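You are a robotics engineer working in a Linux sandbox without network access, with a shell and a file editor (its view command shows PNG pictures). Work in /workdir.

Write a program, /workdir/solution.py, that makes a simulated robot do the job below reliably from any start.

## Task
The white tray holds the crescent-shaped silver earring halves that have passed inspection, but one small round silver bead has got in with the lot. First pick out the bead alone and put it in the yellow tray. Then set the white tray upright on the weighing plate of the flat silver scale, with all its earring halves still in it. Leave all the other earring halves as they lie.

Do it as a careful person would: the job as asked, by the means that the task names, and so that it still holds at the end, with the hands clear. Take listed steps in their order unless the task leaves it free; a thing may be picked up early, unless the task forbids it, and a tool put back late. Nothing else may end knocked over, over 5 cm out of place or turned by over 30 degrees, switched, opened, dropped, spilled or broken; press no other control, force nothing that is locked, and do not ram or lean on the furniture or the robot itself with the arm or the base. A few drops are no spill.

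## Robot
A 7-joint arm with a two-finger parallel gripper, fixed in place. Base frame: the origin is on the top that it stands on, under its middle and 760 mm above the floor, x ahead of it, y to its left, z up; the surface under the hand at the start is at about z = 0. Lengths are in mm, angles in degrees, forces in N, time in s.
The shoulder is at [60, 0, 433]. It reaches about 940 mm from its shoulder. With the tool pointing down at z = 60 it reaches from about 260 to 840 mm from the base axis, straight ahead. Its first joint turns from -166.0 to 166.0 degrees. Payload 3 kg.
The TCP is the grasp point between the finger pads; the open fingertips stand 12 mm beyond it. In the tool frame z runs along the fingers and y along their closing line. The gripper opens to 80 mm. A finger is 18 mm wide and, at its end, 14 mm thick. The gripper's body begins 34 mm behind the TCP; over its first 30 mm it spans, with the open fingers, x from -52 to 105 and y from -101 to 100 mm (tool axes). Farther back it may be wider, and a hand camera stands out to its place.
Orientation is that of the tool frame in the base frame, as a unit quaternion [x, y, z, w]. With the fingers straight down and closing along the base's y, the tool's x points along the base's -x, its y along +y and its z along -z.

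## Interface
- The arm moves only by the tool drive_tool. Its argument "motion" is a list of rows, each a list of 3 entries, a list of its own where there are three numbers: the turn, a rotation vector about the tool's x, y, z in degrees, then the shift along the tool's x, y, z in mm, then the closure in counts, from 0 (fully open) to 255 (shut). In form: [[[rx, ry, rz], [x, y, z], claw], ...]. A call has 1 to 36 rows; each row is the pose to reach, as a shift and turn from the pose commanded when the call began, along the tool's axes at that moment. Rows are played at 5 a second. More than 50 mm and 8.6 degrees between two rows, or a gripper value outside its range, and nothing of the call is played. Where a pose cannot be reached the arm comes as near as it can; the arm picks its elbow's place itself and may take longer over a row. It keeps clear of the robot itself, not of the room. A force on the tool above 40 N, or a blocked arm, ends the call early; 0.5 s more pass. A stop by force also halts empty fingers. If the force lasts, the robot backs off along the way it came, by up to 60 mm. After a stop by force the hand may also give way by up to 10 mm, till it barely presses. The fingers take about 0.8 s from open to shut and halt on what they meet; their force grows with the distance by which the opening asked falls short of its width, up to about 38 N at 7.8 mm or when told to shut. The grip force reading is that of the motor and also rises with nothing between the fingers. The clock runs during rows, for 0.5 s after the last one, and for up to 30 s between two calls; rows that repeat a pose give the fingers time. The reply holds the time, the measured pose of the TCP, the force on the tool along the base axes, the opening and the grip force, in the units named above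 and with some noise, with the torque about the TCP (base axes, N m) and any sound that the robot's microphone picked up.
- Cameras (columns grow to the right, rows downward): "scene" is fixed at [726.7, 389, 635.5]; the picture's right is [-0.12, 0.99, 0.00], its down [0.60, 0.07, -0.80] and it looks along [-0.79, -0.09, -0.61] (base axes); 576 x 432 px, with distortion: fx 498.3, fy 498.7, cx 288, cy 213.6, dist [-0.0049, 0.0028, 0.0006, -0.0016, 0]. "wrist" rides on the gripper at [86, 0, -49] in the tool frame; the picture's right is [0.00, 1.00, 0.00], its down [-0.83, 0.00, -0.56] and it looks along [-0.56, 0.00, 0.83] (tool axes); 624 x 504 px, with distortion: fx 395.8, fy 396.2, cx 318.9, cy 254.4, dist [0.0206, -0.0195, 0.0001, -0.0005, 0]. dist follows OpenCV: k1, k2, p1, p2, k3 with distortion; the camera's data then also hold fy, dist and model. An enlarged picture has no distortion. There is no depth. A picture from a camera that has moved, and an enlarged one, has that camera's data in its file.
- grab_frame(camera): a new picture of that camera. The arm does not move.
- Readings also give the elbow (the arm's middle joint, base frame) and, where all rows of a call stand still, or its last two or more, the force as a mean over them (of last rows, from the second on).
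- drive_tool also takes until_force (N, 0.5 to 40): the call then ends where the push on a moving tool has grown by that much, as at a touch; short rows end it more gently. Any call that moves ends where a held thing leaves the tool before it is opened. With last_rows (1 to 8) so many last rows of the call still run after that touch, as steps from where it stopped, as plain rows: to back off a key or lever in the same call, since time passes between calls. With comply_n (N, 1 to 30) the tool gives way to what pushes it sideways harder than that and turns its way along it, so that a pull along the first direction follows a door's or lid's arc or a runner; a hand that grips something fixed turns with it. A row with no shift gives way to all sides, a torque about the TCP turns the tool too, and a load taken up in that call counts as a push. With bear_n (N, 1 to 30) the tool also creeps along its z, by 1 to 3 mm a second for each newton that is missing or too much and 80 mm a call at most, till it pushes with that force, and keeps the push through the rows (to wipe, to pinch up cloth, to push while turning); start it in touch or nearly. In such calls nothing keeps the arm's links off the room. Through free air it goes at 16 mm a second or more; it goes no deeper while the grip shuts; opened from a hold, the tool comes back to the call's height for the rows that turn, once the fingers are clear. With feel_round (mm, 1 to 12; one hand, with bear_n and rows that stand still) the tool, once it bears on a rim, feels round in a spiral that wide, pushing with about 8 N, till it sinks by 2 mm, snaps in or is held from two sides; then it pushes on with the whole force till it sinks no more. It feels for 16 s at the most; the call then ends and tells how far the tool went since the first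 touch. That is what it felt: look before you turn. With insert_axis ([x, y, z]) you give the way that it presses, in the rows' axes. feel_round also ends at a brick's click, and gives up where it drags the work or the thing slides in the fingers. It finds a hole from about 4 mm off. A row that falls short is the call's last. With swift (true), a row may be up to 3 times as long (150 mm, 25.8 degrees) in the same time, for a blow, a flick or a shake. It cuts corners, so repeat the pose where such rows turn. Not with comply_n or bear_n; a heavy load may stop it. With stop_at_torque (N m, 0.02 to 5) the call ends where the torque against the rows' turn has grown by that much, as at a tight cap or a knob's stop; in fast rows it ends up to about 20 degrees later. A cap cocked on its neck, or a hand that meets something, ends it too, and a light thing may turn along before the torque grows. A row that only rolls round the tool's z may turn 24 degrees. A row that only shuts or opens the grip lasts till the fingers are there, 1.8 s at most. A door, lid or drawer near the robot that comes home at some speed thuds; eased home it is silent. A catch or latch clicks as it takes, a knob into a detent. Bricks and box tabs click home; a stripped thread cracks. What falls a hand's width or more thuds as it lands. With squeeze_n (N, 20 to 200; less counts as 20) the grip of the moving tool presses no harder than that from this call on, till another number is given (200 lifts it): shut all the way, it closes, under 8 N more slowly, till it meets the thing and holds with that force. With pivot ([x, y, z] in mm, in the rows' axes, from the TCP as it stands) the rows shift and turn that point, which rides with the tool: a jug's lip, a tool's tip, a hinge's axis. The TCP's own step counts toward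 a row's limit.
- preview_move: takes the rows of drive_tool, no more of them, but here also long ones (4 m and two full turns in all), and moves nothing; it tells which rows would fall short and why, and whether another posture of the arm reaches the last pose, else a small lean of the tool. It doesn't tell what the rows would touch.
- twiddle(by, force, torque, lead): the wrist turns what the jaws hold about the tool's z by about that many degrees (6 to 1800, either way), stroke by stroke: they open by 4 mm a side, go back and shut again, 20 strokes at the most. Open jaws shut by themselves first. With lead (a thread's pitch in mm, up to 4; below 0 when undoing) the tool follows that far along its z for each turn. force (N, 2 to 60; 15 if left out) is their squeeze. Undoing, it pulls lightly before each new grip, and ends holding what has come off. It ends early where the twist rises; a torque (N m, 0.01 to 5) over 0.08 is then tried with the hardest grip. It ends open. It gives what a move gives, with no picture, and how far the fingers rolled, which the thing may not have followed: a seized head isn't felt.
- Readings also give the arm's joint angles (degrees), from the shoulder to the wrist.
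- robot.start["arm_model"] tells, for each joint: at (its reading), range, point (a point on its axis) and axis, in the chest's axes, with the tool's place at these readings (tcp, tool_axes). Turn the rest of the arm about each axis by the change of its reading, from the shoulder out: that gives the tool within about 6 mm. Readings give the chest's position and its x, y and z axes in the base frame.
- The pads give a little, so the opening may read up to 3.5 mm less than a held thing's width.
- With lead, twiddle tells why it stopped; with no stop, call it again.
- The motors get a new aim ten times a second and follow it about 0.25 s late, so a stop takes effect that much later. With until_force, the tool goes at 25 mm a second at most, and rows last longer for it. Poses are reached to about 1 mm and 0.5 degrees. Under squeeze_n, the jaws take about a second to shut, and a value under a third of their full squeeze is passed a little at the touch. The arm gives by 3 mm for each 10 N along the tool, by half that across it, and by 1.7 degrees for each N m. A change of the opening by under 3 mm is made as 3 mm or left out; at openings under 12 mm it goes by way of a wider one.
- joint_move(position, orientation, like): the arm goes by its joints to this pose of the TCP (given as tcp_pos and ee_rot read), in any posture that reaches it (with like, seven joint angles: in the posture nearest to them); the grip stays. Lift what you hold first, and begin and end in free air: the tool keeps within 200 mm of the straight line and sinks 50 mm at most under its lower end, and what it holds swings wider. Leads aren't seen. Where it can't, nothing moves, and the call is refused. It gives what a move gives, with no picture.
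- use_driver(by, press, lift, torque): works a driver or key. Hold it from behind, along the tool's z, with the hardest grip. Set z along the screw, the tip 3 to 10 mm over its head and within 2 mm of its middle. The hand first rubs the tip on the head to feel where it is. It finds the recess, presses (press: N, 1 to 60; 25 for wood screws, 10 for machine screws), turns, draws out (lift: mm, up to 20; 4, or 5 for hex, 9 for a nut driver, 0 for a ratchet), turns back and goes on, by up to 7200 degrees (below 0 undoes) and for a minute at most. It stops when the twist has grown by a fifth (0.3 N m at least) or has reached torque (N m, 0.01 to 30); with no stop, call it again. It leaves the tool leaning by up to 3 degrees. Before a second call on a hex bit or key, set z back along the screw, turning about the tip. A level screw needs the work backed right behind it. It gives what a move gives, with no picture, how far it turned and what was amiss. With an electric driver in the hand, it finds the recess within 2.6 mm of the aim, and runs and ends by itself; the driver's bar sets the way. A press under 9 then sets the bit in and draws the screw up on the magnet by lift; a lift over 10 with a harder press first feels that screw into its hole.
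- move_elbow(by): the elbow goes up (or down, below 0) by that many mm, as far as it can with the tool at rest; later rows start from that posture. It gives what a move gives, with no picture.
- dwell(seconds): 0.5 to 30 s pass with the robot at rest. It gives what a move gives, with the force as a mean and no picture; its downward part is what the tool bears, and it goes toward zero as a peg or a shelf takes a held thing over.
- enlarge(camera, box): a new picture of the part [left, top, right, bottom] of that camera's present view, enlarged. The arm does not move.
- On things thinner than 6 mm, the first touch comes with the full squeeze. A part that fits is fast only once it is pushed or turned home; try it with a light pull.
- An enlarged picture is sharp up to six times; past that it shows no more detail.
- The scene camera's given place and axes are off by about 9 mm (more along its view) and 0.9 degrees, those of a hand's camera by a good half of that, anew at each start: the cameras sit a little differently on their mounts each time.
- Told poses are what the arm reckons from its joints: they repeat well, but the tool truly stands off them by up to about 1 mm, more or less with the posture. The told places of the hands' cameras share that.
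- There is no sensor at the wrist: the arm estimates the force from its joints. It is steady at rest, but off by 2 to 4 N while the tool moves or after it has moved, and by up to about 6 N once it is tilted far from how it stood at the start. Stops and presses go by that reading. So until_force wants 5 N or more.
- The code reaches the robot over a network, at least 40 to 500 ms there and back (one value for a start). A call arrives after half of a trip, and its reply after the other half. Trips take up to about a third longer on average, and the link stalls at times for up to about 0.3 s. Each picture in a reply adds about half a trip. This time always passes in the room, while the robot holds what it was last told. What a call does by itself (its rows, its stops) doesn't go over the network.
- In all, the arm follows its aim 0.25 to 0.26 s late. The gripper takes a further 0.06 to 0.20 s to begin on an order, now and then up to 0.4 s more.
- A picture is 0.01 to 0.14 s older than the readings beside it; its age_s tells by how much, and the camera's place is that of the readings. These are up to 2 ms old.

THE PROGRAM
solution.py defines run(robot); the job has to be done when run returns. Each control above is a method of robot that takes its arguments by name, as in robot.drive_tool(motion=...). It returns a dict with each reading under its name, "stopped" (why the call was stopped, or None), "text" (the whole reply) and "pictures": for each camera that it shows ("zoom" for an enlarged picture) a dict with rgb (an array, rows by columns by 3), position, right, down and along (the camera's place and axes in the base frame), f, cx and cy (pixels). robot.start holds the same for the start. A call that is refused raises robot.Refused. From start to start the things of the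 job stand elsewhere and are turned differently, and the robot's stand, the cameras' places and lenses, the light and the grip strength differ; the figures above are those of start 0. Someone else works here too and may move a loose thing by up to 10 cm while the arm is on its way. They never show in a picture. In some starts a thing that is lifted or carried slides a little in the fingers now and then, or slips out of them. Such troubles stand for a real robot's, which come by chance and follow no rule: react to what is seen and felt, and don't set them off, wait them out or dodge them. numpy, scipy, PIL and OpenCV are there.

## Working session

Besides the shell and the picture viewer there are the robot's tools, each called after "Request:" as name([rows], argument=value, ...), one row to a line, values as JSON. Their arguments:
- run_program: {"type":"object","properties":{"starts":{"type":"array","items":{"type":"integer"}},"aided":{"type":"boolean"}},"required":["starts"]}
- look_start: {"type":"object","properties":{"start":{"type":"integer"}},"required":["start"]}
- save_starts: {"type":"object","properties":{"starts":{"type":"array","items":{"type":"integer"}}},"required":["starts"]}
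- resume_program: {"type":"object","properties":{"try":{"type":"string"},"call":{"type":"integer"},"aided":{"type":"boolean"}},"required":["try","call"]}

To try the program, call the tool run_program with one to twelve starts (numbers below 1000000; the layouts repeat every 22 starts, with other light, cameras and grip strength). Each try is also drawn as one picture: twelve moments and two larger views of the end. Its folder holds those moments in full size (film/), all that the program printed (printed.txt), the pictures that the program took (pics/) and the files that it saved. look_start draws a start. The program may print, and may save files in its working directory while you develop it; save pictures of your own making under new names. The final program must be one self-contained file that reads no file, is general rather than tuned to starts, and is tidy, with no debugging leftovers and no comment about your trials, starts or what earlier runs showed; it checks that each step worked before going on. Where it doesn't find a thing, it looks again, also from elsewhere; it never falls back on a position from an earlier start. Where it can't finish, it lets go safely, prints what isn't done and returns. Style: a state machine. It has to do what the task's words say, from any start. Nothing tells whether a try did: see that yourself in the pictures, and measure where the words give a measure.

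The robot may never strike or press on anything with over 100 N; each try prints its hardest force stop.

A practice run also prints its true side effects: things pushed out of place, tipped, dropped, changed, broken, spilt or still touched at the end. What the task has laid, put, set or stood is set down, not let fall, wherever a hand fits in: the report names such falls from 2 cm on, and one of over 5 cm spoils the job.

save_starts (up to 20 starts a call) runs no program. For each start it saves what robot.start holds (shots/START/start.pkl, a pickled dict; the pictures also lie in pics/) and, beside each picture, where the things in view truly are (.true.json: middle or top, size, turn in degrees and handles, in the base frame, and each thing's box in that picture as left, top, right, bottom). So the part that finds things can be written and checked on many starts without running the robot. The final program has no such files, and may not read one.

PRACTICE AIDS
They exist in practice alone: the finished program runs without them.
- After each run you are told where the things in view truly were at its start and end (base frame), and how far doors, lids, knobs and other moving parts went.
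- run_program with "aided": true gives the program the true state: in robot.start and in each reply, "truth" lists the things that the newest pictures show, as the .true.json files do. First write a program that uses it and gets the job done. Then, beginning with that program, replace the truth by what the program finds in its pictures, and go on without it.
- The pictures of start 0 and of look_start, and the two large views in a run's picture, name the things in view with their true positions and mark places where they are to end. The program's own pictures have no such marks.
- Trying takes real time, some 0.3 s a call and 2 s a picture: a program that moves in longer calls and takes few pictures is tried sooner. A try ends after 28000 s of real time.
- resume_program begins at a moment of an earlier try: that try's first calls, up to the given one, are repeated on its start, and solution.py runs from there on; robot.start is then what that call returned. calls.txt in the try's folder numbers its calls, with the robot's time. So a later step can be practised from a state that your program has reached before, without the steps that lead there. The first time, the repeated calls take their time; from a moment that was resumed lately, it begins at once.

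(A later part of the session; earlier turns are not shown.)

View /tmp/a.png

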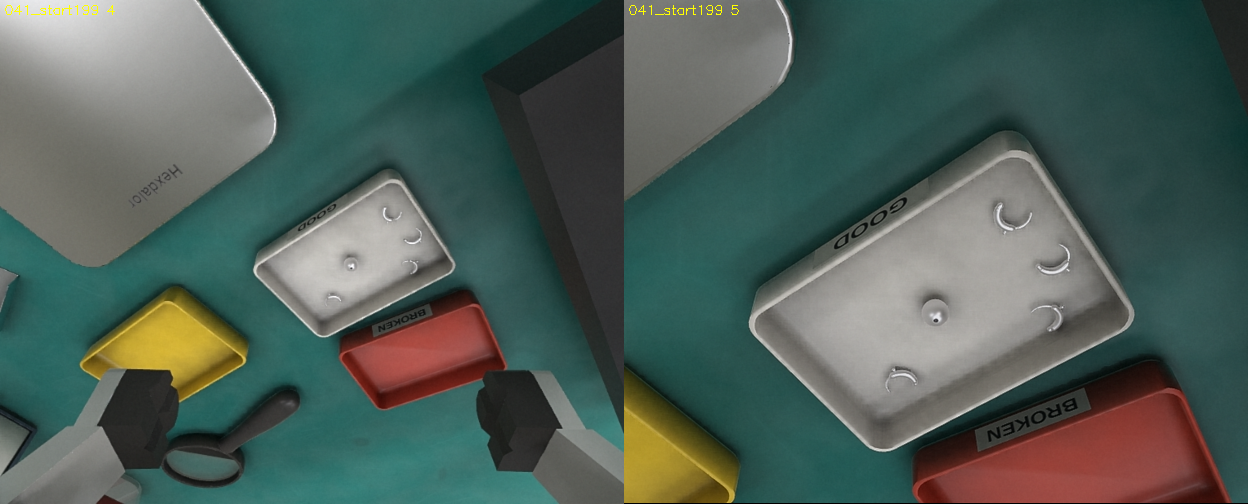

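```bash
cd /workdir; cat src/a_geometry.py src/b_vision.py
```

```text
"""Move the bead from the white tray to the yellow one, then set the white tray on the scale.

Lengths are in mm, angles in degrees, forces in N. A heading is the direction, seen from
above, of the tool's x axis, which is the side of the hand that carries the camera.
"""
from collections import Counter
from contextlib import suppress
from dataclasses import dataclass
from enum import Enum, auto
from itertools import chain, cycle, product

import cv2
import numpy as np
from scipy.optimize import least_squares
from scipy.spatial.transform import Rotation

UP = np.array([0.0, 0.0, 1.0])
FLAT = np.array([1.0, 1.0, 0.0])
SHOULDER = np.array([60.0, 0.0, 0.0])

# The things: outlines are (length, width, corner radius).
TRAY = (110.0, 80.0, 8.2)
TRAY_HEIGHT, TRAY_FLOOR, TRAY_WALL = 20.0, 4.0, 1.8
TRAY_INSIDE = (TRAY[0] - 2 * TRAY_WALL, TRAY[1] - 2 * TRAY_WALL, TRAY[2] - TRAY_WALL)
SCALE = (220.0, 170.0, 20.0)
SCALE_HEIGHT = 18.0
PAN, PAN_SHIFT = (140.0, 146.0, 0.0), 18.0
TARE_BUTTON = np.array([85.0, 55.0, 0.0])
BEAD_RADIUS = 4.5

# The hand.
FINGERS_DOWN = np.diag([1.0, -1.0, -1.0])
FULLY_OPEN, FINGER_WIDTH, FINGER_THICKNESS, FINGERTIP = 80.0, 18.0, 15.0, 12.0
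SQUEEZE, TOUCH = 20, 9
HAND_BODY = np.array(list(product((-52.0, 105.0), (-101.0, 0.0, 101.0), (-34.0,))))
NEAR_REACH, REACH_PER_LEAN, MOST_LEAN, BASE_RADIUS = 258.0, 10.0, 8.0, 150.0

# How the job is done: heights are those of the TCP.
BEAD_GRIP, BEAD_WIDTH = 8.7, 8.3
WALL_GRIP, WALL_OPENING = 17.5, 12.0
HOVER, SKIM, CLEARANCE, CARRY_STEP, ASIDE = 35.0, 2.5, 4.5, 22.0, 20.0
BEAD_CARRY_HEIGHT, SAFE_HEIGHT, CLOSE_HEIGHT, WIDE_HEIGHT = 45.0, 65.0, 110.0, 290.0
USUAL_TWIST, MIDDLE_TWIST = -40.0, -135.0
VIEWS = ((CLOSE_HEIGHT, USUAL_TWIST), (170.0, -110.0), (150.0, 10.0), (170.0, -170.0))
MOST_VISITS = 7


# ---------------------------------------------------------------- geometry

def wrap(angle, period=360.0):
    return (angle + period / 2) % period - period / 2


def unit(heading):
    return np.array([np.cos(np.radians(heading)), np.sin(np.radians(heading)), 0.0])


def bearing(vector):
    return np.degrees(np.arctan2(vector[1], vector[0]))


def turn(rotation_vector):
    return Rotation.from_rotvec(rotation_vector, degrees=True).as_matrix()


def gap(a, b):
    """Distance between two points as seen from above."""
    return np.linalg.norm((a - b) * FLAT)


def outside(shape, points):
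    """Signed distance of points, in the shape's own axes, from a rounded rectangle."""
    length, width, radius = shape
    over = np.abs(points[..., :2]) - [length / 2 - radius, width / 2 - radius]
    return np.linalg.norm(np.maximum(over, 0), axis=-1) + np.minimum(over.max(-1), 0) - radius


def outline(shape, step):
    """Points round a rounded rectangle and their outward normals."""
    length, width, radius = shape
    points, normals = [], []
    for side in range(4):
        normal, along = unit(90 * side), unit(90 * side + 90)
        out, half = (length / 2, width / 2) if side % 2 == 0 else (width / 2, length / 2)
        half -= radius
        for offset in np.linspace(-half, half, int(2 * half / step) + 2):
            points.append(normal * out + along * offset)
            normals.append(normal)
        for angle in np.linspace(0, 90, int(1.6 * radius / step) + 2)[1:-1]:
            normals.append(unit(90 * side + angle))
            points.append(normal * (out - radius) + along * half + normals[-1] * radius)
    return np.array(points), np.array(normals)


def grid(half_x, half_y, step):
    """A level grid of points round the origin; rows go along y, columns along x."""
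    xs, ys = (np.arange(-round(half / step), round(half / step) + 1) * step
              for half in (half_x, half_y))
    x, y = np.meshgrid(xs, ys)
    return np.stack([x, y, np.zeros_like(x)], -1)


class Pose:
    """A place and axes. For a tray or the scale: the middle of its foot, x along its length."""

    def __init__(self, origin, axes=np.eye(3)):
        self.origin, self.axes = np.array(origin, float), np.array(axes, float)

    @property
    def heading(self):
        return bearing(self.axes[:, 0])

    @property
    def tilt(self):
        return np.degrees(np.arccos(min(1.0, abs(self.axes[2, 2]))))

    def world(self, points):
        return self.origin + np.asarray(points) @ self.axes.T

    def local(self, points):
        return (np.asarray(points) - self.origin) @ self.axes

    def moved(self, shift=(0, 0, 0), rotation=(0, 0, 0)):
        """This pose shifted along and turned about its own axes."""
        return Pose(self.world(shift), self.axes @ turn(rotation))

    def relative(self, other):
        """The other pose, in this one's axes."""
        return Pose(self.local(other.origin), self.axes.T @ other.axes)

    def absolute(self, other):
        """A pose that is given in this one's axes, in the base frame."""
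        return Pose(self.world(other.origin), self.axes @ other.axes)

    def inverse(self):
        return Pose(-self.origin @ self.axes, self.axes.T)

    def raised(self, height):
        return Pose(self.origin + height * UP, self.axes)


def level(origin, heading):
    return Pose(origin, turn(heading * UP))


# ---------------------------------------------------------------- vision

class View:
    """A picture with its camera; mount corrects the camera's told place and axes."""

    def __init__(self, picture, mount=np.zeros(6)):
        axes = np.column_stack([picture[key] for key in ("right", "down", "along")])
        self.told = Pose(picture["position"], axes)
        self.camera = self.told.moved(mount[:3], mount[3:])
        self.focus = np.array([picture["f"], picture.get("fy", picture["f"])])
        self.middle = np.array([picture["cx"], picture["cy"]])
        self.dist = picture.get("dist", np.zeros(5))
        self.rgb = picture["rgb"].astype(np.float32)
        self.shade = np.log(self.rgb.mean(2) + 10)

    def project(self, points):
        seen = self.camera.local(points)
        x, y = np.moveaxis(seen[..., :2] / np.maximum(seen[..., 2:], 1e-3), -1, 0)
        k1, k2, p1, p2, k3 = self.dist
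        r2 = np.minimum(x * x + y * y, 2.0)
        gain = 1 + r2 * (k1 + r2 * (k2 + r2 * k3))
        bent = [x * gain + 2 * p1 * x * y + p2 * (r2 + 2 * x * x),
                y * gain + 2 * p2 * x * y + p1 * (r2 + 2 * y * y)]
        pixels = np.stack(bent, -1) * self.focus + self.middle
        return np.where((r2 < 2.0)[..., None], pixels, -1e3)

    def sample(self, image, points):
        """The image's values at a 2D array of points in space; NaN outside the picture."""
        pixels = self.project(points).astype(np.float32)
        return cv2.remap(image, pixels, None, cv2.INTER_LINEAR,
                         borderMode=cv2.BORDER_CONSTANT, borderValue=(np.nan,) * 4)

    def at_height(self, points, height):
        """Where the lines of sight to the points pass this height."""
        sight = points - self.camera.origin
        return self.camera.origin + sight * (height - self.camera.origin[2]) / sight[..., 2:]

    def contrast(self, points):
        """The steepest change of any colour close round each of the points."""
        smooth = np.log(cv2.GaussianBlur(self.rgb, (0, 0), 1.0) + 20)
        change = cv2.morphologyEx(smooth, cv2.MORPH_GRADIENT, np.ones((7, 7)))
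        return self.sample(change.max(2), points)

    def share(self, colour):
        """How much, from 0 to 1, each pixel is of the colour: silver takes in white too."""
        red, green, blue = np.moveaxis(cv2.GaussianBlur(self.rgb, (0, 0), 0.7), -1, 0)
        total = red + green + blue + 1
        teal, yellow = (green - red) / total, (green - blue) / total

        def ramp(value, none, full):
            return np.clip((value - none) / (full - none), 0, 1)

        if colour == "yellow":
            return ramp(yellow, 0.08, 0.14) * ramp(teal, 0.04, 0.01) * ramp(teal, -0.22, -0.16)
        if colour == "mat":
            return ramp(teal, 0.04, 0.08) * ramp(yellow, 0.13, 0.09)
        return ramp(abs(teal), 0.08, 0.04) * ramp(yellow, 0.11, 0.07) * ramp(total, 120, 190)


def best_match(maps, templates, plane, step, headings):
    """Slide and turn templates over maps of a plane; gives the best score and its pose."""
    best, pose = -np.inf, None
    for heading in headings:
        score = sum(cv2.filter2D(image, -1, template, borderType=cv2.BORDER_CONSTANT)
                    for image, template in zip(maps, templates(heading)))
        _, peak, _, (column, row) = cv2.minMaxLoc(score)
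        if peak > best:
            shift = [column - score.shape[1] // 2, row - score.shape[0] // 2, 0]
            best, pose = peak, plane.moved(np.array(shift) * step, heading * UP)
    return best, pose


def find_by_colour(view, colour, shape, height, around, reach):
    """Find a patch of a colour and outline that stands on the mat; gives (score, pose)."""
    step, band = shape[0] / 40, 22.0
    points = around * FLAT + grid(reach, reach, step) + 0.6 * height * UP
    own, mat = (np.nan_to_num(view.sample(view.share(name), points)) for name in (colour, "mat"))
    half = np.hypot(*shape[:2]) / 2 + band
    cells = grid(half, half, step)

    def templates(heading):
        distance = outside(shape, cells @ turn(heading * UP))
        core, ring = distance < 0, (distance > 8) & (distance < band)
        core, ring = core / core.sum(), ring / ring.sum()
        return np.float32(0.75 * core - 0.75 * ring), np.float32(0.25 * ring)

    return best_match((own, mat), templates, Pose(around * FLAT), step, range(0, 180, 6))


def find_by_rim(view, colour, plane, reach, headings):
    """Find a tray that stands on the plane by its bright rim; gives (score, pose)."""
    half = np.hypot(*TRAY[:2]) / 2 + 2
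    points = plane.world(grid(reach + half, reach + half, 1.0) + TRAY_HEIGHT * UP)
    shade = cv2.GaussianBlur(view.sample(view.shade, points), (0, 0), 0.7)
    slope_y, slope_x = np.nan_to_num(np.gradient(shade))
    own = cv2.dilate(np.nan_to_num(view.sample(view.share(colour), points)), np.ones((3, 3)))
    gain = own / (np.hypot(slope_x, slope_y) + 0.02)
    cells = grid(half, half, 1.0)

    def templates(heading):
        distance = outside(TRAY, cells @ turn(heading * UP))
        inner, outer = (np.maximum(0, 1 - abs(distance - at)) for at in (-TRAY_WALL - 0.4, 0.4))
        weight = (inner - 0.5 * outer) / (1.5 * inner.sum())
        return [np.float32(weight * normal) for normal in np.gradient(distance)[::-1]]

    maps = np.float32(slope_x * gain), np.float32(slope_y * gain)
    return best_match(maps, templates, plane, 1.0, headings)


def edge_rays(view, image, pose, shape, height, search, least):
    """Rays, in the camera's axes, to where the image rises outward across an outline."""
    points, normals = outline(shape, shape[0] / 40)
    offsets = np.arange(-search - 1.5, search + 1.6, 0.25)
    across = (points + height * UP)[:, None] + normals[:, None] * offsets[:, None]
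    along = np.cross(UP, normals)[:, None]
    profile = np.mean([view.sample(image, pose.world(across + along * k)) for k in (-1, 0, 1)], 0)
    kernel = np.float32([[-1, -2, -3, -3, -2, 0, 2, 3, 3, 2, 1]]) / 11
    rise = np.nan_to_num(cv2.filter2D(profile, -1, kernel))[:, 5:-5]
    rows, peak = np.arange(len(rise)), rise[:, 1:-1].argmax(1) + 1
    before, top, after = (rise[rows, peak + k] for k in (-1, 0, 1))
    clear = (top > least) & (top >= before) & (top >= after)
    bend = np.maximum(2 * top - before - after, 1e-6)
    exact = offsets[peak + 5] + 0.125 * (after - before) / bend
    edges = points + height * UP + normals * exact[:, None]
    return view.camera.local(pose.world(edges[clear])), len(points)


def edge_errors(camera, rays, pose, shape, height):
    """How far the rays pass the outline of a thing at this pose."""
    eye, rays = pose.local(camera.origin), rays @ camera.axes.T @ pose.axes
    return outside(shape, eye + rays * ((height - eye[2]) / rays[:, 2:]))


def fit_outline(view, image, pose, shape, height, searches, least, free):
    """Fit a pose to an outline's edges; free lists which of its six values may change.

    Gives the share of the outline that agrees, the pose and the rays to the edges.
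    """
    for search in searches:
        rays, count = edge_rays(view, image, pose, shape, height, search, least)
        if len(rays) < 12:
            return 0.0, pose, rays

        def trial(values, start=pose):
            change = np.zeros(6)
            change[free] = values
            return start.moved(change[:3], change[3:])

        def errors(values):
            return np.append(edge_errors(view.camera, rays, trial(values), shape, height),
                             0.01 * values)

        fit = least_squares(errors, np.zeros(len(free)), loss="cauchy", f_scale=0.2 * search)
        pose = trial(fit.x)
    agree = abs(fit.fun[:len(rays)]) < 0.4 * search
    return agree.sum() / count, pose, rays[agree]


SLIDING, LIFTED, LOOSE = [0, 1, 5], [0, 1, 2, 5], [0, 1, 2, 3, 4, 5]


def fit_tray(view, pose, free=SLIDING):
    return fit_outline(view, view.shade, pose, TRAY_INSIDE, TRAY_HEIGHT, (3, 1.5, 1), 0.02, free)


def spot_tray(view, colour, planes, reach, headings, free=LOOSE):
    """Find a tray on or near one of the planes; gives its pose or None, and rays to its rim."""
    matches = [find_by_rim(view, colour, plane, reach, headings) for plane in planes]
    matches.sort(key=lambda match: -match[0])
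    agreed, tray, rays = max((fit_tray(view, pose, free) for _, pose in matches[:3]),
                             key=lambda fit: fit[0])
    return tray if agreed > 0.75 else None, rays


def settled(view, tray):
    """The tray's pose, made exact if it stands flat on the mat or on the scale."""
    if tray.tilt > 3:
        return tray
    support = 0.0 if tray.origin[2] < SCALE_HEIGHT / 2 else SCALE_HEIGHT
    rim = view.at_height(tray.world(TRAY_HEIGHT * UP), support + TRAY_HEIGHT)
    return fit_tray(view, level(rim - TRAY_HEIGHT * UP, tray.heading))[1]


def still_there(view, tray):
    """Whether the part of the rim that a near view shows is where it was."""
    agreed, found, _ = fit_tray(view, tray)
    return agreed > 0.25 and gap(found.origin, tray.origin) < 2.5


def fit_scale(view, pose):
    not_silver = -view.share("silver")
    return fit_outline(view, not_silver, pose, SCALE, SCALE_HEIGHT, (14, 8), 0.2, SLIDING)


def scale_still_there(view, scale):
    """Whether the part of the scale's edge that the view takes in is where it was."""
    edge = scale.world(outline(SCALE, 5)[0] + SCALE_HEIGHT * UP)
    in_view = np.isfinite(view.sample(view.shade, edge[None])).mean()
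    agreed, found, _ = fit_scale(view, scale)
    return in_view < 0.2 or (agreed > 0.3 * in_view and gap(found.origin, scale.origin) < 8)


def fit_mount(sightings):
    """The camera's offset on its mount, from (view, tray pose, rays) of one unmoved tray.

    Gives the mount, the tray's pose and the worst view's mean error.
    """
    first = sightings[-1][1]
    start = level(first.origin * FLAT, first.heading)

    def misses(values):
        tray = start.moved([*values[6:8], 0], values[8] * UP)
        return tray, [edge_errors(view.told.moved(values[:3], values[3:6]), rays, tray,
                                  TRAY_INSIDE, TRAY_HEIGHT) for view, _, rays in sightings]

    def errors(values):
        return np.concatenate(misses(values)[1] + [values[:3] / 5, values[3:6] / 0.3])

    fit = least_squares(errors, np.zeros(9))
    tray, missed = misses(fit.x)
    return fit.x[:6], tray, max(abs(miss).mean() for miss in missed)
```

```bash
cd /workdir; cat src/c_things.py src/d_arm.py
```

```text
def shows_floor(view, tray, points):
    """Which points, in the tray's axes, the camera sees through the tray's opening."""
    eye = tray.local(view.camera.origin)
    sight = eye - points
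    crossing = points + sight * (TRAY_HEIGHT - points[..., 2:]) / sight[..., 2:]
    return (outside(TRAY_INSIDE, crossing) < -1.5) & (outside(TRAY_INSIDE, points) < -0.5)


def behind_wall(view, tray, bead):
    """Whether a wall of the tray hides the bead, wholly or in part."""
    sight = np.linspace(bead, view.at_height(bead, TRAY_HEIGHT + 2 * BEAD_RADIUS), 30)
    return abs(outside(TRAY, tray.local(sight))).min() < 2


def hidden_by_fingers(view, hand, points):
    """Which points lie behind the fully open fingers."""
    crossing = hand.local(view.at_height(points, hand.origin[2] - FINGERTIP))
    return (crossing[..., 0] < FINGER_WIDTH / 2 + 5) & (abs(crossing[..., 1]) > FULLY_OPEN / 2 - 12)


def find_bead(view, base, half_x, half_y):
    """The middle of a shiny ball on the base pose's plane, or None.

    A ball has a round edge and its glint inside; a crescent's glint runs across any such edge.
    """
    cells = grid(half_x, half_y, 0.5) + BEAD_RADIUS * UP
    middles = base.world(cells)
    sight = middles - view.camera.origin
    across = np.cross(sight, view.camera.axes[:, 1])
    upward = np.cross(sight, across)
    across, upward = (v / np.linalg.norm(v, axis=-1, keepdims=True) for v in (across, upward))
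    pixel = np.linalg.norm(base.origin - view.camera.origin) / view.focus[0]
    shade = cv2.GaussianBlur(view.shade, (0, 0), max(0.7, 0.3 / pixel))

    brush = cv2.getStructuringElement(cv2.MORPH_ELLIPSE, (2 * round(2 / pixel) + 1,) * 2)
    glint = cv2.morphologyEx(shade, cv2.MORPH_TOPHAT, brush)

    def ring(image, radius, count, twist=0.0):
        return np.array([view.sample(image, middles + radius * (across * x + upward * y))
                         for x, y, _ in map(unit, np.arange(count) * 360 / count + twist)])

    radius = BEAD_RADIUS + 0.2
    radial = ring(shade, radius - 0.4, 24) - ring(shade, radius + 0.4, 24)
    tangential = ring(shade, radius, 24, 5) - ring(shade, radius, 24, -5)
    roundness = np.mean((np.where(radial > 0, 1, 0.5) * radial ** 2 - tangential ** 2)
                        / (radial ** 2 + tangential ** 2 + 0.02 ** 2), 0)
    within = np.maximum(ring(glint, 0.8, 5).max(0), ring(glint, 1.8, 10).max(0))
    beyond = (ring(glint, radius + 0.3, 32).max(0) + ring(glint, radius + 1.3, 32).max(0)) / 2
    contained = np.clip(1.3 - 1.5 * (beyond + 0.02) / (within + 1e-3), 0, 1)
    score = np.nan_to_num(roundness * contained)
    best = np.unravel_index(score.argmax(), score.shape)
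    return middles[best] if score[best] > 0.36 else None


def find_bead_in(view, tray):
    half_x, half_y = np.array(TRAY_INSIDE[:2]) / 2 - BEAD_RADIUS + 1
    return find_bead(view, tray.moved(TRAY_FLOOR * UP), half_x, half_y)


def find_contents(view, tray, bead=None):
    """The small things on a tray's floor, but for the bead: the points of each."""
    cells = grid(TRAY[0] / 2, TRAY[1] / 2, 0.5) + (TRAY_FLOOR + 1.5) * UP
    shade = np.nan_to_num(view.sample(cv2.GaussianBlur(view.shade, (0, 0), 1.0), tray.world(cells)))
    seen = shows_floor(view, tray, cells) & (shade > 0)
    if bead is not None:
        sight = (bead - view.camera.origin) / np.linalg.norm(bead - view.camera.origin)
        seen &= np.linalg.norm(np.cross(tray.world(cells) - bead, sight), axis=-1) > BEAD_RADIUS + 2
    if not seen.any():
        return []
    ridge = cv2.morphologyEx(shade, cv2.MORPH_TOPHAT, np.ones((7, 7)))
    marked = np.uint8(seen & (ridge > 0.06 + 3 * np.median(ridge[seen])))
    count, labels = cv2.connectedComponents(cv2.dilate(marked, np.ones((5, 5))))
    things = [cells[(labels == label) & (marked > 0)] for label in range(1, count)]
    return [tray.world(thing) for thing in things if len(thing) >= 40]


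def rim_marks(view, hand, load, sunk=0.0):
    """The steps in shade across the end of a held tray that the hand's camera has before it."""
    points, normals = outline(TRAY_INSIDE, 1.0)
    ahead = load.world(points)[:, 0] > 25
    band = points[ahead, None] + normals[ahead, None] * np.arange(-3, 4, 0.25)[:, None]
    shade = view.sample(cv2.GaussianBlur(view.shade, (0, 0), 1.0),
                        hand.world(load.world(band + (TRAY_HEIGHT - sunk) * UP)))
    marks = np.tanh(cv2.blur(np.nan_to_num(np.diff(shade, axis=1)), (1, 5)) / 0.03)
    return marks / (np.linalg.norm(marks) + 1e-9)


def face_display(view, scale):
    """Turn the scale's pose so that x points to the end with the black button.

    Gives None if the picture does not tell the ends apart.
    """
    spot = grid(15.4, 15.4, 1.4) + SCALE_HEIGHT * UP
    poses, darkness = (scale, scale.moved(rotation=180 * UP)), []
    for pose in poses:
        patches = [view.sample(view.shade, pose.world(spot + TARE_BUTTON * [1, side, 1]))
                   for side in (-1, 1)]
        darkness.append(max(np.percentile(p, 80) - np.percentile(p, 12) for p in patches))
    darkness = np.nan_to_num(darkness)
    return poses[darkness.argmax()] if darkness.max() > darkness.min() + 0.3 else None


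# ---------------------------------------------------------------- arm

class Failure(Exception):
    """A step that cannot be finished."""


def azimuth(point):
    return bearing(point - SHOULDER)


def twist(pose):
    """A hand's heading against the arm's own, in the range that the last joint can turn."""
    return wrap(pose.heading - azimuth(pose.origin) - MIDDLE_TWIST) + MIDDLE_TWIST


def hand_at(point, heading):
    return Pose(point, turn(heading * UP) @ FINGERS_DOWN)


def leaned(hand):
    """The hand, leaned about its fingertips as far as it must to get this near the base.

    Gives None where it would have to lean too far, or would meet the base.
    """
    outward = unit(azimuth(hand.origin))
    need = ((NEAR_REACH - gap(hand.origin, SHOULDER)) / REACH_PER_LEAN
            + np.degrees(hand.axes[:, 2] @ outward))
    effect = hand.axes[:, 0] @ outward
    if (need > MOST_LEAN * abs(effect)
            or min(gap(point, SHOULDER) for point in hand.world(HAND_BODY)) < BASE_RADIUS):
        return None
    lean = need / effect if need > 0 else 0.0
    corner = FINGER_WIDTH / 2 * np.sin(np.radians(abs(lean)))
    return hand.moved(FINGERTIP * UP, [0, -lean, 0]).moved(-(FINGERTIP + corner) * UP)


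def viewpoint(target, height, turned):
    """The hand's pose, height above the target, from which its camera sees the target."""
    heading = azimuth(target) + turned
    point = target + unit(heading) * (0.675 * height - 53) + height * UP
    nearest = 88 + np.sqrt(max(0, 225 ** 2 - (point[2] - 226) ** 2))
    point += unit(azimuth(point)) * max(0, nearest - gap(point, SHOULDER))
    return hand_at(point, azimuth(point) + turned)


def between(start, goal, step, round_base=False):
    """The poses on the way from start to goal, straight or on a curve round the base."""
    sweep = azimuth(goal.origin) - azimuth(start.origin)
    roll = sweep + twist(goal) - twist(start) if round_base else wrap(goal.heading - start.heading)
    lean = Rotation.from_matrix(start.axes.T @ turn(-roll * UP) @ goal.axes).as_rotvec(degrees=True)
    radii = np.array([gap(pose.origin, SHOULDER) for pose in (start, goal)])
    length = np.linalg.norm(goal.origin - start.origin)
    if round_base:
        length = max(length, radii.max() * np.radians(abs(sweep)))
    count = int(max(length / step, (abs(roll) + np.linalg.norm(lean)) / 7.5)) + 1
    poses = []
    for part in np.arange(1, count + 1) / count:
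        point = start.origin + part * (goal.origin - start.origin)
        if round_base:
            outward = unit(azimuth(start.origin) + part * sweep)
            point = SHOULDER + outward * (radii @ [1 - part, part]) + point[2] * UP
        poses.append(Pose(point, turn(part * roll * UP) @ start.axes @ turn(part * lean)))
    return poses


class Arm:
    """The robot's moves, in the base frame."""

    def __init__(self, robot):
        self.robot, self.reading, self.opening = robot, robot.start, FULLY_OPEN

    @property
    def pose(self):
        return Pose(self.reading["tcp_pos"], Rotation.from_quat(self.reading["ee_rot"]).as_matrix())

    @property
    def width(self):
        return self.reading["width"]

    def rows(self, poses):
        here, claw = self.pose, round(255 * (1 - self.opening / FULLY_OPEN))
        return [[Rotation.from_matrix(here.axes.T @ pose.axes).as_rotvec(degrees=True).tolist(),
                 here.local(pose.origin).tolist(), claw] for pose in poses]

    def follow(self, poses, **options):
        """Go through the poses; tells whether the last one was reached without a stop."""
        poses = poses + poses[-1:]
        for first in range(0, len(poses), 30):
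            part = poses[first:first + 30]
            self.reading = self.robot.drive_tool(motion=self.rows(part), **options)
            missed = np.linalg.norm(self.pose.origin - part[-1].origin)
            if self.reading["stopped"] or missed > 4:
                return False
        return True

    def move(self, goal, step=25.0, **options):
        return self.follow(between(self.pose, goal, step), **options)

    def travel(self, goal):
        """Go to a pose above the things, in a fresh posture if the present one falls short."""
        self.rise(min(SAFE_HEIGHT, goal.origin[2]))
        if self.follow(between(self.pose, goal, 35.0, round_base=True)):
            return True
        if self.reading["stopped"] or abs(self.reading["joint angles"][4]) < 90:
            return False
        return (self.straighten(viewpoint(self.pose.origin * FLAT, WIDE_HEIGHT, USUAL_TWIST))
                and self.follow(between(self.pose, goal, 35.0, round_base=True)))

    def rise(self, height):
        here = self.pose
        if here.origin[2] < height - 3:
            self.move(here.moved([0, 0, here.origin[2] - height]), 15.0)

    def feel_down(self, goal):
        """Go gently to the pose; tells whether it got there before touching anything."""
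        for attempt in range(3):
            before = self.pose.origin[2]
            self.move(goal, 5.0, until_force=TOUCH)
            if self.pose.origin[2] < goal.origin[2] + 1.2:
                return True
            if attempt and before - self.pose.origin[2] < 1:
                break
        return False

    def grip(self, opening):
        self.opening = opening
        self.follow([self.pose] * 2, squeeze_n=SQUEEZE)

    def hover(self, goal, opening):
        """Go to stand over the pose with the fingers this far apart; tells whether it does."""
        self.opening = opening
        arrived = self.travel(goal.moved(-HOVER * UP))
        if abs(self.width - opening) > 3:
            self.grip(opening)
        return arrived

    def can_reach(self, goal):
        poses = between(self.pose, goal.moved(-HOVER * UP), 60.0, round_base=True)[-35:] + [goal]
        return "fall short" not in self.robot.preview_move(motion=self.rows(poses))["text"]

    def by_joints(self, goal, posture):
        """Go to a pose in the posture nearest to the given one; tells whether it could."""
        try:
            self.reading = self.robot.joint_move(
                position=goal.origin.tolist(), like=[float(angle) for angle in posture],
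                orientation=Rotation.from_matrix(goal.axes).as_quat().tolist())
        except self.robot.Refused:
            return False
        return not self.reading["stopped"]

    def straighten(self, goal):
        """Go to a high pose with the elbow up and the wrist in line; tells whether it could."""
        self.rise(goal.origin[2])
        return self.by_joints(goal, [azimuth(goal.origin), 0, 0, 150, 0, 30, -180 - twist(goal)])

    def stand_up(self, toward):
        """Stand upright toward an azimuth, the hand above the mast; tells whether it could."""
        hand = hand_at(SHOULDER + 285 * unit(toward) + 1180 * UP, toward - 90)
        first = np.clip(toward, -150, 150)
        return self.by_joints(hand.moved(rotation=[80, 0, 0]),
                              [first, -25, toward - first, 55, 0, 70, -90])

    def unfold(self, goal):
        """Go to a high pose from whatever posture the arm is in.

        An arm that is hooked behind the robot's mast is led clear of it and then over it.
        """
        start, end = azimuth(self.pose.origin), azimuth(goal.origin)
        for toward in start + np.sign(start - end) * np.arange(0, 150, 25):
            if self.straighten(goal):
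                return
            self.rise(420)
            self.move(hand_at(SHOULDER + 560 * unit(toward) + 420 * UP,
                              self.pose.heading + toward - azimuth(self.pose.origin)))
            if self.reading["stopped"]:
                break
            self.reading = self.robot.move_elbow(by=200)
            if self.stand_up(toward) and self.stand_up(end) and self.move(goal, 40.0):
                return
        raise Failure("the arm finds no way to the trays")
```

```bash
cd /workdir; cat src/e_job.py
```

```text
# ---------------------------------------------------------------- planning

def finger_room(hand, opening, obstacles):
    """How far the obstacles stay from the strip that the fingers come down on and sweep."""
    strip = (FINGER_WIDTH, opening + 2 * FINGER_THICKNESS, 0.0)
    return outside(strip, hand.local(obstacles * FLAT + hand.origin[2] * UP)).min(initial=np.inf)


def best_first(options):
    """The (hand, opening) pairs within the arm's reach, of (merit, hand, opening) triples."""
    for _, hand, opening in sorted(options, key=lambda option: -option[0]):
        hand = leaned(hand)
        if hand is not None and hand.world(HAND_BODY)[:, 2].min() > TRAY_HEIGHT + 6:
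            yield hand, opening


def bead_grips(bead, obstacles):
    """The ways to take the bead, the roomiest and plainest first."""
    options, shifts = [], (0, -2, 2, -4, 4, -6, 6)
    for turned, opening, shift in product(range(-220, 11, 5), (20.0, 14.0), shifts):
        heading = azimuth(bead) + turned
        hand = hand_at(bead * FLAT + unit(heading) * shift + (bead[2] + BEAD_GRIP) * UP, heading)
        room = finger_room(hand, opening, obstacles)
        if room > -0.5:
            merit = min(room, 4) - abs(turned - USUAL_TWIST) / 90 - abs(shift) / 3 + opening / 6
            options.append((merit, hand, opening))
    return best_first(options)


def wall_grips(tray, contents, obstacles):
    """The ways to pinch a long wall of the tray, the roomiest and best poised first."""
    load = tray.local(contents)[:, 1].mean() if len(contents) else 0.0
    options = []
    for side, shift, turned in product((1, -1), (0, -5, 5, -10, 10, -16, 16), (0, 180)):
        wall = tray.moved([shift, side * (TRAY[1] - TRAY_WALL) / 2, WALL_GRIP], turned * UP)
        hand = Pose(wall.origin, wall.axes @ FINGERS_DOWN)
        room = finger_room(hand, WALL_OPENING, contents)
        if hand.origin[2] < TRAY_HEIGHT + FINGERTIP:
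            room = min(room, finger_room(hand, WALL_OPENING, obstacles) + 2)
        if room > 0:
            merit = (min(room, 2) - abs(shift) / 8 - abs(twist(hand) - MIDDLE_TWIST) / 180
                     + 0.5 * (side * load > 0))
            options.append((merit, hand, WALL_OPENING))
    return best_first(options)


def pan_of(scale):
    return scale.moved([-PAN_SHIFT, 0, SCALE_HEIGHT])


def place_on_pan(scale, tray, hand):
    """The held tray's place on the pan's middle, square to it, with the least turn of the wrist."""
    pan = pan_of(scale)
    unturned = twist(hand) + azimuth(hand.origin) - azimuth(pan.origin)
    turns = wrap(pan.heading - tray.heading, 90) + np.array([0, -90, 90])
    beyond = np.maximum(0, abs(unturned + turns - MIDDLE_TWIST) - 120)
    return level(pan.origin, tray.heading + turns[beyond.argmin()])


def way_onto(scale, tray, hand, obstacles):
    """The held tray's places short of the scale's edge and on the scale, both at the mat's
    level, and whether nothing lies on that way."""
    start = level(tray.origin * FLAT, tray.heading)
    fingers = hand.world(outline((FINGER_WIDTH, 2 * FINGER_THICKNESS + TRAY_WALL, 0.0), 4)[0])
    swept = np.vstack([outline(TRAY, 4)[0], start.local(fingers)])
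    limit = np.array([SCALE[0] / 2 - 25, SCALE[1] / 2 - 25, 0])
    ahead = scale.world(np.clip(scale.local(start.origin), -limit, limit)) - start.origin
    distance = np.linalg.norm(ahead)
    if distance < 1:
        return start, start, True
    shifts = [ahead * run / distance for run in np.arange(0, distance + 16)]
    places = [Pose(start.origin + shift, start.axes) for shift in shifts]
    short = next(place for place in places
                 if outside(SCALE, scale.local(place.world(swept))).min() < 8)
    free = all(outside(TRAY, place.local(obstacles)).min() > 1
               and finger_room(hand, TRAY_WALL, obstacles - shift) > -1
               for place, shift in zip(places[::5], shifts[::5]))
    return short, places[-1], free


# ---------------------------------------------------------------- the job

class State(Enum):
    SURVEY = auto()
    CALIBRATE = auto()
    FIND_YELLOW = auto()
    FIND_BEAD = auto()
    PICK_BEAD = auto()
    MAKE_ROOM = auto()
    PLACE_BEAD = auto()
    CHECK_BEAD = auto()
    FIND_SCALE = auto()
    GRIP_TRAY = auto()
    CARRY_TRAY = auto()
    CHECK_TRAY = auto()
    DONE = auto()


@dataclass
class Thing:
    name: str
    colour: str
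    shape: tuple
    height: float
    pose: Pose = None

    def find_in(self, view, around, reach):
        """The thing's rough pose by its colour and size, or None."""
        score, pose = find_by_colour(view, self.colour, self.shape, self.height, around, reach)
        return pose if score > 0.62 else None


class Job:
    """The state machine: each state is the method of its name and returns the next state."""

    def __init__(self, robot):
        self.robot, self.arm = robot, Arm(robot)
        self.white = Thing("white tray", "silver", TRAY, TRAY_HEIGHT)
        self.yellow = Thing("yellow tray", "yellow", TRAY, TRAY_HEIGHT)
        self.scale = Thing("scale", "silver", SCALE, SCALE_HEIGHT)
        self.mount, self.sightings = np.zeros(6), []
        self.bead, self.bead_drop, self.halves = None, BEAD_GRIP + BEAD_RADIUS, 0
        self.load = self.marks = None
        self.obstacles, self.blocked, self.unfolded = None, [], False
        self.to_do = {State.CHECK_BEAD: "the bead is not in the yellow tray",
                      State.CHECK_TRAY: "the white tray is not on the scale"}

    def run(self):
        state, visits = State.SURVEY, Counter()
        try:
            while state is not State.DONE:
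                visits[state] += 1
                if visits[state] > MOST_VISITS:
                    raise Failure(f"the step {state.name} keeps going wrong")
                state = getattr(self, state.name.lower())()
        except Exception as reason:  # Whatever stops the job, the hand has to let go.
            print(f"Stopped: {reason}.")
            self.let_go()
        print("Not done: " + "; ".join(self.to_do.values()) + "." if self.to_do else "Done.")

    def let_go(self):
        """Set down whatever is held and take the hand clear."""
        with suppress(self.robot.Refused):
            if self.arm.opening == 0:
                here = self.arm.pose
                self.arm.feel_down(Pose(here.origin * FLAT + (FINGERTIP + 1) * UP, here.axes))
                self.arm.grip(WALL_OPENING + 2)
            self.arm.rise(SAFE_HEIGHT + 40)

    # Looking.

    def picture(self):
        return View(self.robot.grab_frame(camera="wrist")["pictures"]["wrist"], self.mount)

    def close_up(self, view, tray):
        """An enlarged picture of the part of the view that holds the tray."""
        corners = np.array(list(product((-75, 75), (-60, 60), (0, TRAY_HEIGHT))))
        pixels, size = view.project(tray.world(corners)), np.array(view.shade.shape[::-1])
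        half = size / 2 * min(1.0, max(np.ptp(pixels, axis=0) / size))
        middle = np.clip((pixels.min(0) + pixels.max(0)) / 2, half, size - half)
        box = [int(edge) for edge in (*(middle - half), *(middle + half))]
        return View(self.robot.enlarge(camera="wrist", box=box)["pictures"]["zoom"], self.mount)

    def look(self, target, height, turned=USUAL_TWIST):
        goal = viewpoint(target, height, turned)
        if self.unfolded:
            self.arm.rise(SAFE_HEIGHT)
            if self.arm.opening:
                self.arm.opening = FULLY_OPEN
            self.arm.travel(goal)
        else:
            self.arm.unfold(goal)
            self.unfolded = True
        return self.picture()

    def wide_views(self, thing):
        """Views from high up, each with the place that it looks at: the thing's last place,
        where the fixed camera shows it, and then all round the robot."""
        if thing.pose is not None:
            yield self.look(thing.pose.origin * FLAT, WIDE_HEIGHT), thing.pose.origin
        scene = View(self.robot.grab_frame(camera="scene")["pictures"]["scene"])
        anchor = self.yellow.find_in(scene, SHOULDER, 800)
        seen = thing.find_in(scene, *((anchor.origin, 350) if anchor else (SHOULDER, 800)))
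        places = [pose.origin * FLAT for pose in (seen, anchor, thing.pose) if pose is not None]
        first = azimuth(places[0] if places else self.arm.pose.origin)
        round_about = sorted(range(-100, 101, 40), key=lambda angle: abs(angle - first))
        for place in places + [SHOULDER + 370 * unit(angle) for angle in round_about]:
            yield self.look(place, WIDE_HEIGHT + 20, -20.0), place

    def supports(self, thing, around):
        """The planes that a tray may stand on: the mat, the scale, or aslant on its edge."""
        planes = [Pose(around * FLAT)]
        if thing is self.white and self.scale.pose is not None:
            planes.append(Pose(around * FLAT + SCALE_HEIGHT * UP))
            spot = self.scale.pose.local(around) * FLAT
            axis = np.argmax(abs(spot[:2]) - np.array(SCALE[:2]) / 2)
            outward = np.eye(3)[axis] * np.sign(spot[axis])
            spot[axis] = outward[axis] * SCALE[axis] / 2
            edge = self.scale.pose.moved(spot + SCALE_HEIGHT * UP)
            planes += [edge.moved(rotation=np.cross(UP, outward) * slope)
                       for slope in (10, 14, 18, 23)]
        return planes

    def locate(self, thing, height=CLOSE_HEIGHT, turned=USUAL_TWIST):
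        """Measure a tray's pose from near by; gives the plain and the enlarged view of it."""
        def guesses():
            if thing.pose is not None:
                yield thing.pose
            for view, around in self.wide_views(thing):
                guess, _ = spot_tray(view, thing.colour, self.supports(thing, around), 150,
                                     range(0, 180, 3))
                if guess is not None:
                    yield settled(view, guess)

        for guess, way in zip(guesses(), chain([(height, turned)], cycle(VIEWS))):
            view = self.look(guess.origin, *way)
            zoom = self.close_up(view, guess)
            tray, _ = spot_tray(zoom, thing.colour, [guess], 20, range(-8, 9, 2))
            if tray is not None:
                thing.pose = settled(zoom, tray)
                return view, zoom
        raise Failure(f"the {thing.name} is nowhere to be seen")

    def locate_scale(self):
        for view, around in self.wide_views(self.scale):
            rough = self.scale.find_in(view, around, 350)
            if rough is None:
                continue
            if gap(rough.origin, around) > 60:
                view = self.look(rough.origin, WIDE_HEIGHT)
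                rough = self.scale.find_in(view, rough.origin, 250) or rough
            agreed, pose, _ = fit_scale(view, rough)
            pose = face_display(view, pose)
            if agreed > 0.55 and pose is not None:
                self.scale.pose = pose
                return
        raise Failure("the scale is nowhere to be seen")

    def things_on_mat(self, view, around, bead=None):
        """Points of the yellow tray's foot and of the outlines of whatever else lies on the mat."""
        known = [thing for thing in (self.white, self.yellow, self.scale) if thing.pose is not None]
        points = around * FLAT + grid(170, 170, 1.5)
        strange = (view.sample(view.share("mat"), points) < 0.3) & (view.contrast(points) > 0.25)
        strange &= ~hidden_by_fingers(view, self.arm.pose, points)
        for thing, height in product(known, np.linspace(0, TRAY_HEIGHT, 4)):
            sighted = view.at_height(points, thing.pose.origin[2] + height)
            strange &= outside(thing.shape, thing.pose.local(sighted)) > 5
        if bead is not None:
            strange &= np.linalg.norm(view.at_height(points, bead[2]) - bead, axis=-1) > 12
        return np.vstack([points[strange], self.yellow.pose.world(outline(TRAY, 2)[0])])

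    def bead_in_yellow(self):
        for height, turned in VIEWS[:2]:
            _, zoom = self.locate(self.yellow, height, turned)
            if find_bead_in(zoom, self.yellow.pose) is not None:
                return True
        return False

    def bead_in_white(self):
        """Look for the bead in the white tray from one side after another."""
        for height, turned in VIEWS:
            _, zoom = self.locate(self.white, height, turned)
            tray = self.white.pose
            self.bead = find_bead_in(zoom, tray)
            if self.bead is not None:
                contents = find_contents(zoom, tray, self.bead)
                self.halves = self.halves or len(contents)
                self.obstacles = np.vstack(contents + [tray.world(outline(TRAY_INSIDE, 2)[0])])
                return True
        return False

    def bead_on_mat(self):
        """Look for a dropped bead along the gap between the two trays, and round them."""
        white, yellow = self.white.pose, self.yellow.pose
        middle = level((white.origin + yellow.origin) * FLAT / 2,
                       bearing(yellow.origin - white.origin))
        along_gap = wrap(middle.heading + 90 - azimuth(middle.origin) - USUAL_TWIST, 180)
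        for turned, shift in product((along_gap, 0), ((0, 0), (0, -90), (0, 90), (-110, 0))):
            place = middle.moved([*shift, 0])
            view = self.look(place.origin, CLOSE_HEIGHT, USUAL_TWIST + turned)
            self.bead = find_bead(view, place, 80, 80)
            if self.bead is not None:
                self.obstacles = np.vstack([white.world(outline(TRAY, 2)[0]),
                                            self.things_on_mat(view, self.bead, self.bead)])
                return True
        return False

    def bead_still_there(self):
        """Check on the bead from close above it, or else on the tray whose wall hides it."""
        view = self.picture()
        for tray in (self.white.pose, self.yellow.pose):
            if behind_wall(view, tray, self.bead):
                return still_there(view, tray)
        bead = find_bead(view, Pose(self.bead - BEAD_RADIUS * UP), 6, 6)
        return bead is not None and gap(bead, self.bead) < 3

    def sight_white(self, view, rough):
        """Note the white tray's rim in a view whose camera is not calibrated yet."""
        zoom = self.close_up(view, rough)
        planes = [rough.moved(height * UP) for height in range(-16, 17, 4)]
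        tray, rays = spot_tray(zoom, self.white.colour, planes, 25, range(-8, 9, 2), LIFTED)
        if tray is not None:
            self.white.pose = level(tray.origin * FLAT, tray.heading)
            self.sightings.append((zoom, tray, rays))
        return tray is not None

    # Holding.

    def first_reachable(self, grips):
        """The first grip that the arm can get to, but for those on which it was held up before."""
        for hand, opening in grips:
            tried = any(gap(hand.origin, other.origin) < 8
                        and abs(wrap(hand.heading - other.heading)) < 20 for other in self.blocked)
            if not tried and self.arm.can_reach(hand):
                return hand, opening
        return None, None

    def holds_bead(self):
        return abs(self.arm.width - BEAD_WIDTH) < 2

    def holds_wall(self):
        return 0.8 < self.arm.width < 4.5

    def take_tray(self, view, zoom):
        """Pinch a wall of the white tray that the two views show; tells whether it is held."""
        arm, tray = self.arm, self.white.pose
        contents = np.vstack(find_contents(zoom, tray) + [np.empty((0, 3))])
        self.obstacles = self.things_on_mat(view, tray.origin)
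        around = np.vstack([self.obstacles, self.scale.pose.world(outline(SCALE, 2)[0])])
        hand, opening = self.first_reachable(wall_grips(tray, contents, around))
        if hand is None:
            raise Failure("the fingers have no room at the white tray's walls")
        if arm.hover(hand, opening):
            if not still_there(self.picture(), tray):
                return False
            if arm.feel_down(hand):
                arm.grip(0)
        if not self.holds_wall():
            self.blocked.append(hand)
            arm.grip(opening)
            return False
        self.load = arm.pose.relative(tray)
        self.marks = rim_marks(self.picture(), arm.pose, self.load)
        return True

    def follow_slide(self):
        """Measure how far the tray has slid down in the fingers; tells whether the grip will do."""
        view, hand = self.picture(), self.arm.pose
        sunk = max(np.arange(0, 13, 0.5),
                   key=lambda depth: np.sum(self.marks * rim_marks(view, hand, self.load, depth)))
        self.load = self.load.moved(-sunk * UP)
        return sunk < 7

    def carry(self, places):
        """Take the held tray through these places; tells whether it is still held."""
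        poses = [self.arm.pose]
        for place in places:
            poses += between(poses[-1], place.absolute(self.load.inverse()), CARRY_STEP)
        return self.arm.follow(poses[1:]) and self.holds_wall()

    def set_down(self, support):
        """Lower the held tray on to what lies at this height under it, and let go."""
        arm = self.arm
        place = arm.pose.absolute(self.load)
        if self.holds_wall():
            arm.feel_down(arm.pose.raised(support - 0.7 - place.origin[2]))
        arm.grip(WALL_OPENING + 2)
        self.white.pose = level(place.origin * FLAT + support * UP, place.heading)

    # States.

    def survey(self):
        self.sightings = []
        for view, around in self.wide_views(self.white):
            rough = self.white.find_in(view, around, 350)
            if rough is not None and self.sight_white(view, rough):
                self.yellow.pose = self.yellow.find_in(view, around, 400)
                return State.CALIBRATE
        raise Failure("the white tray is nowhere to be seen")

    def calibrate(self):
        """See the white tray with the hand turned two ways, to learn how the camera sits."""
        for height, turned in VIEWS[1::-1]:
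            view = self.look(self.white.pose.origin, height, turned)
            if not self.sight_white(view, self.white.pose):
                return State.SURVEY
        mount, tray, error = fit_mount(self.sightings)
        if error > 0.3 or np.linalg.norm(mount[:3]) > 25:
            return State.SURVEY
        self.mount, self.white.pose = mount, tray
        return State.FIND_YELLOW

    def find_yellow(self):
        self.locate(self.yellow)
        return State.FIND_BEAD

    def find_bead(self):
        if self.bead_in_white():
            return State.PICK_BEAD
        if self.bead_in_yellow():
            return State.CHECK_BEAD
        if self.bead_on_mat():
            return State.PICK_BEAD
        raise Failure("the bead is nowhere to be seen")

    def pick_bead(self):
        arm = self.arm
        hand, opening = self.first_reachable(bead_grips(self.bead, self.obstacles))
        if hand is None:
            return State.MAKE_ROOM
        if arm.hover(hand, opening):
            if not self.bead_still_there():
                return State.FIND_BEAD
            if arm.feel_down(hand):
                arm.grip(0)
        if self.holds_bead():
            self.bead_drop = arm.pose.origin[2] - (self.bead[2] - BEAD_RADIUS)
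            arm.rise(BEAD_CARRY_HEIGHT)
        else:
            self.blocked.append(hand)
        if self.holds_bead():
            return State.PLACE_BEAD
        arm.grip(opening)
        return State.FIND_BEAD

    def make_room(self):
        """Shift the white tray away from a dropped bead that lies too close beside it."""
        if not 0 < outside(TRAY, self.white.pose.local(self.bead)) < ASIDE:
            raise Failure("the fingers have no room round the bead")
        self.locate_scale()
        if self.take_tray(*self.locate(self.white)):
            tray = self.white.pose
            aside = Pose(tray.origin + ASIDE * unit(bearing(tray.origin - self.bead)), tray.axes)
            if outside(TRAY, aside.local(self.obstacles)).min() < 1:
                raise Failure("the white tray cannot be shifted away from the bead")
            self.carry([tray.raised(SKIM), aside.raised(SKIM)])
            self.set_down(0.0)
        return State.FIND_BEAD

    def place_bead(self):
        arm, tray = self.arm, self.yellow.pose
        heading = azimuth(tray.origin) + twist(arm.pose)
        arrived = arm.travel(hand_at(tray.origin + BEAD_CARRY_HEIGHT * UP, heading))
        if not self.holds_bead():
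            arm.grip(WALL_OPENING)
            return State.CHECK_BEAD
        low = hand_at(tray.origin + (TRAY_FLOOR + self.bead_drop) * UP, arm.pose.heading)
        if arrived and still_there(self.picture(), tray):
            if arm.feel_down(low) or arm.pose.origin[2] < low.origin[2] + 8:
                arm.grip(20.0)
                return State.CHECK_BEAD
        self.locate(self.yellow)
        return State.PLACE_BEAD

    def check_bead(self):
        if not self.bead_in_yellow():
            return State.FIND_BEAD
        del self.to_do[State.CHECK_BEAD]
        return State.FIND_SCALE

    def find_scale(self):
        self.locate_scale()
        return State.GRIP_TRAY

    def grip_tray(self):
        view, zoom = self.locate(self.white)
        if not scale_still_there(view, self.scale.pose):
            return State.FIND_SCALE
        return State.CARRY_TRAY if self.take_tray(view, zoom) else State.GRIP_TRAY

    def carry_tray(self):
        """Carry the tray close above the mat and the scale, so that it never has far to fall."""
        arm, tray, scale = self.arm, self.white.pose, self.scale.pose
        goal = place_on_pan(scale, tray, arm.pose)
        short, onto, free = way_onto(scale, tray, arm.pose, self.obstacles)
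        high = SCALE_HEIGHT + CLEARANCE if free else TRAY_HEIGHT + 10
        if free and tray.origin[2] < 1:
            first = [tray.raised(SKIM)] * 2 + [short.raised(SKIM)] * 2
        else:
            first = [tray.raised(SKIM), level(tray.origin * FLAT + high * UP, tray.heading)]
        if self.carry(first + [short.raised(high)]) and self.follow_slide():
            self.carry([short.raised(high)] * 2 + [onto.raised(high), goal.raised(CLEARANCE)])
        place = arm.pose.absolute(self.load)
        support = SCALE_HEIGHT if outside(SCALE, scale.local(place.origin)) < -15 else 0.0
        if self.holds_wall() and not support and gap(place.origin, short.origin) > 4:
            self.carry([short.raised(high)])
        self.set_down(support)
        return State.CHECK_TRAY

    def check_tray(self):
        _, zoom = self.locate(self.white)
        tray = self.white.pose
        halves = len(find_contents(zoom, tray))
        self.locate_scale()
        foot = pan_of(self.scale.pose).local(tray.world(outline(TRAY, 10)[0]))
        if outside(PAN, foot).max() > -3 or abs(foot[:, 2]).max() > 1:
            return State.GRIP_TRAY
        del self.to_do[State.CHECK_TRAY]
        if halves < self.halves:
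            self.to_do[State.DONE] = f"the tray shows only {halves} of {self.halves} halves"
        return State.DONE


def run(robot):
    Job(robot).run()
```

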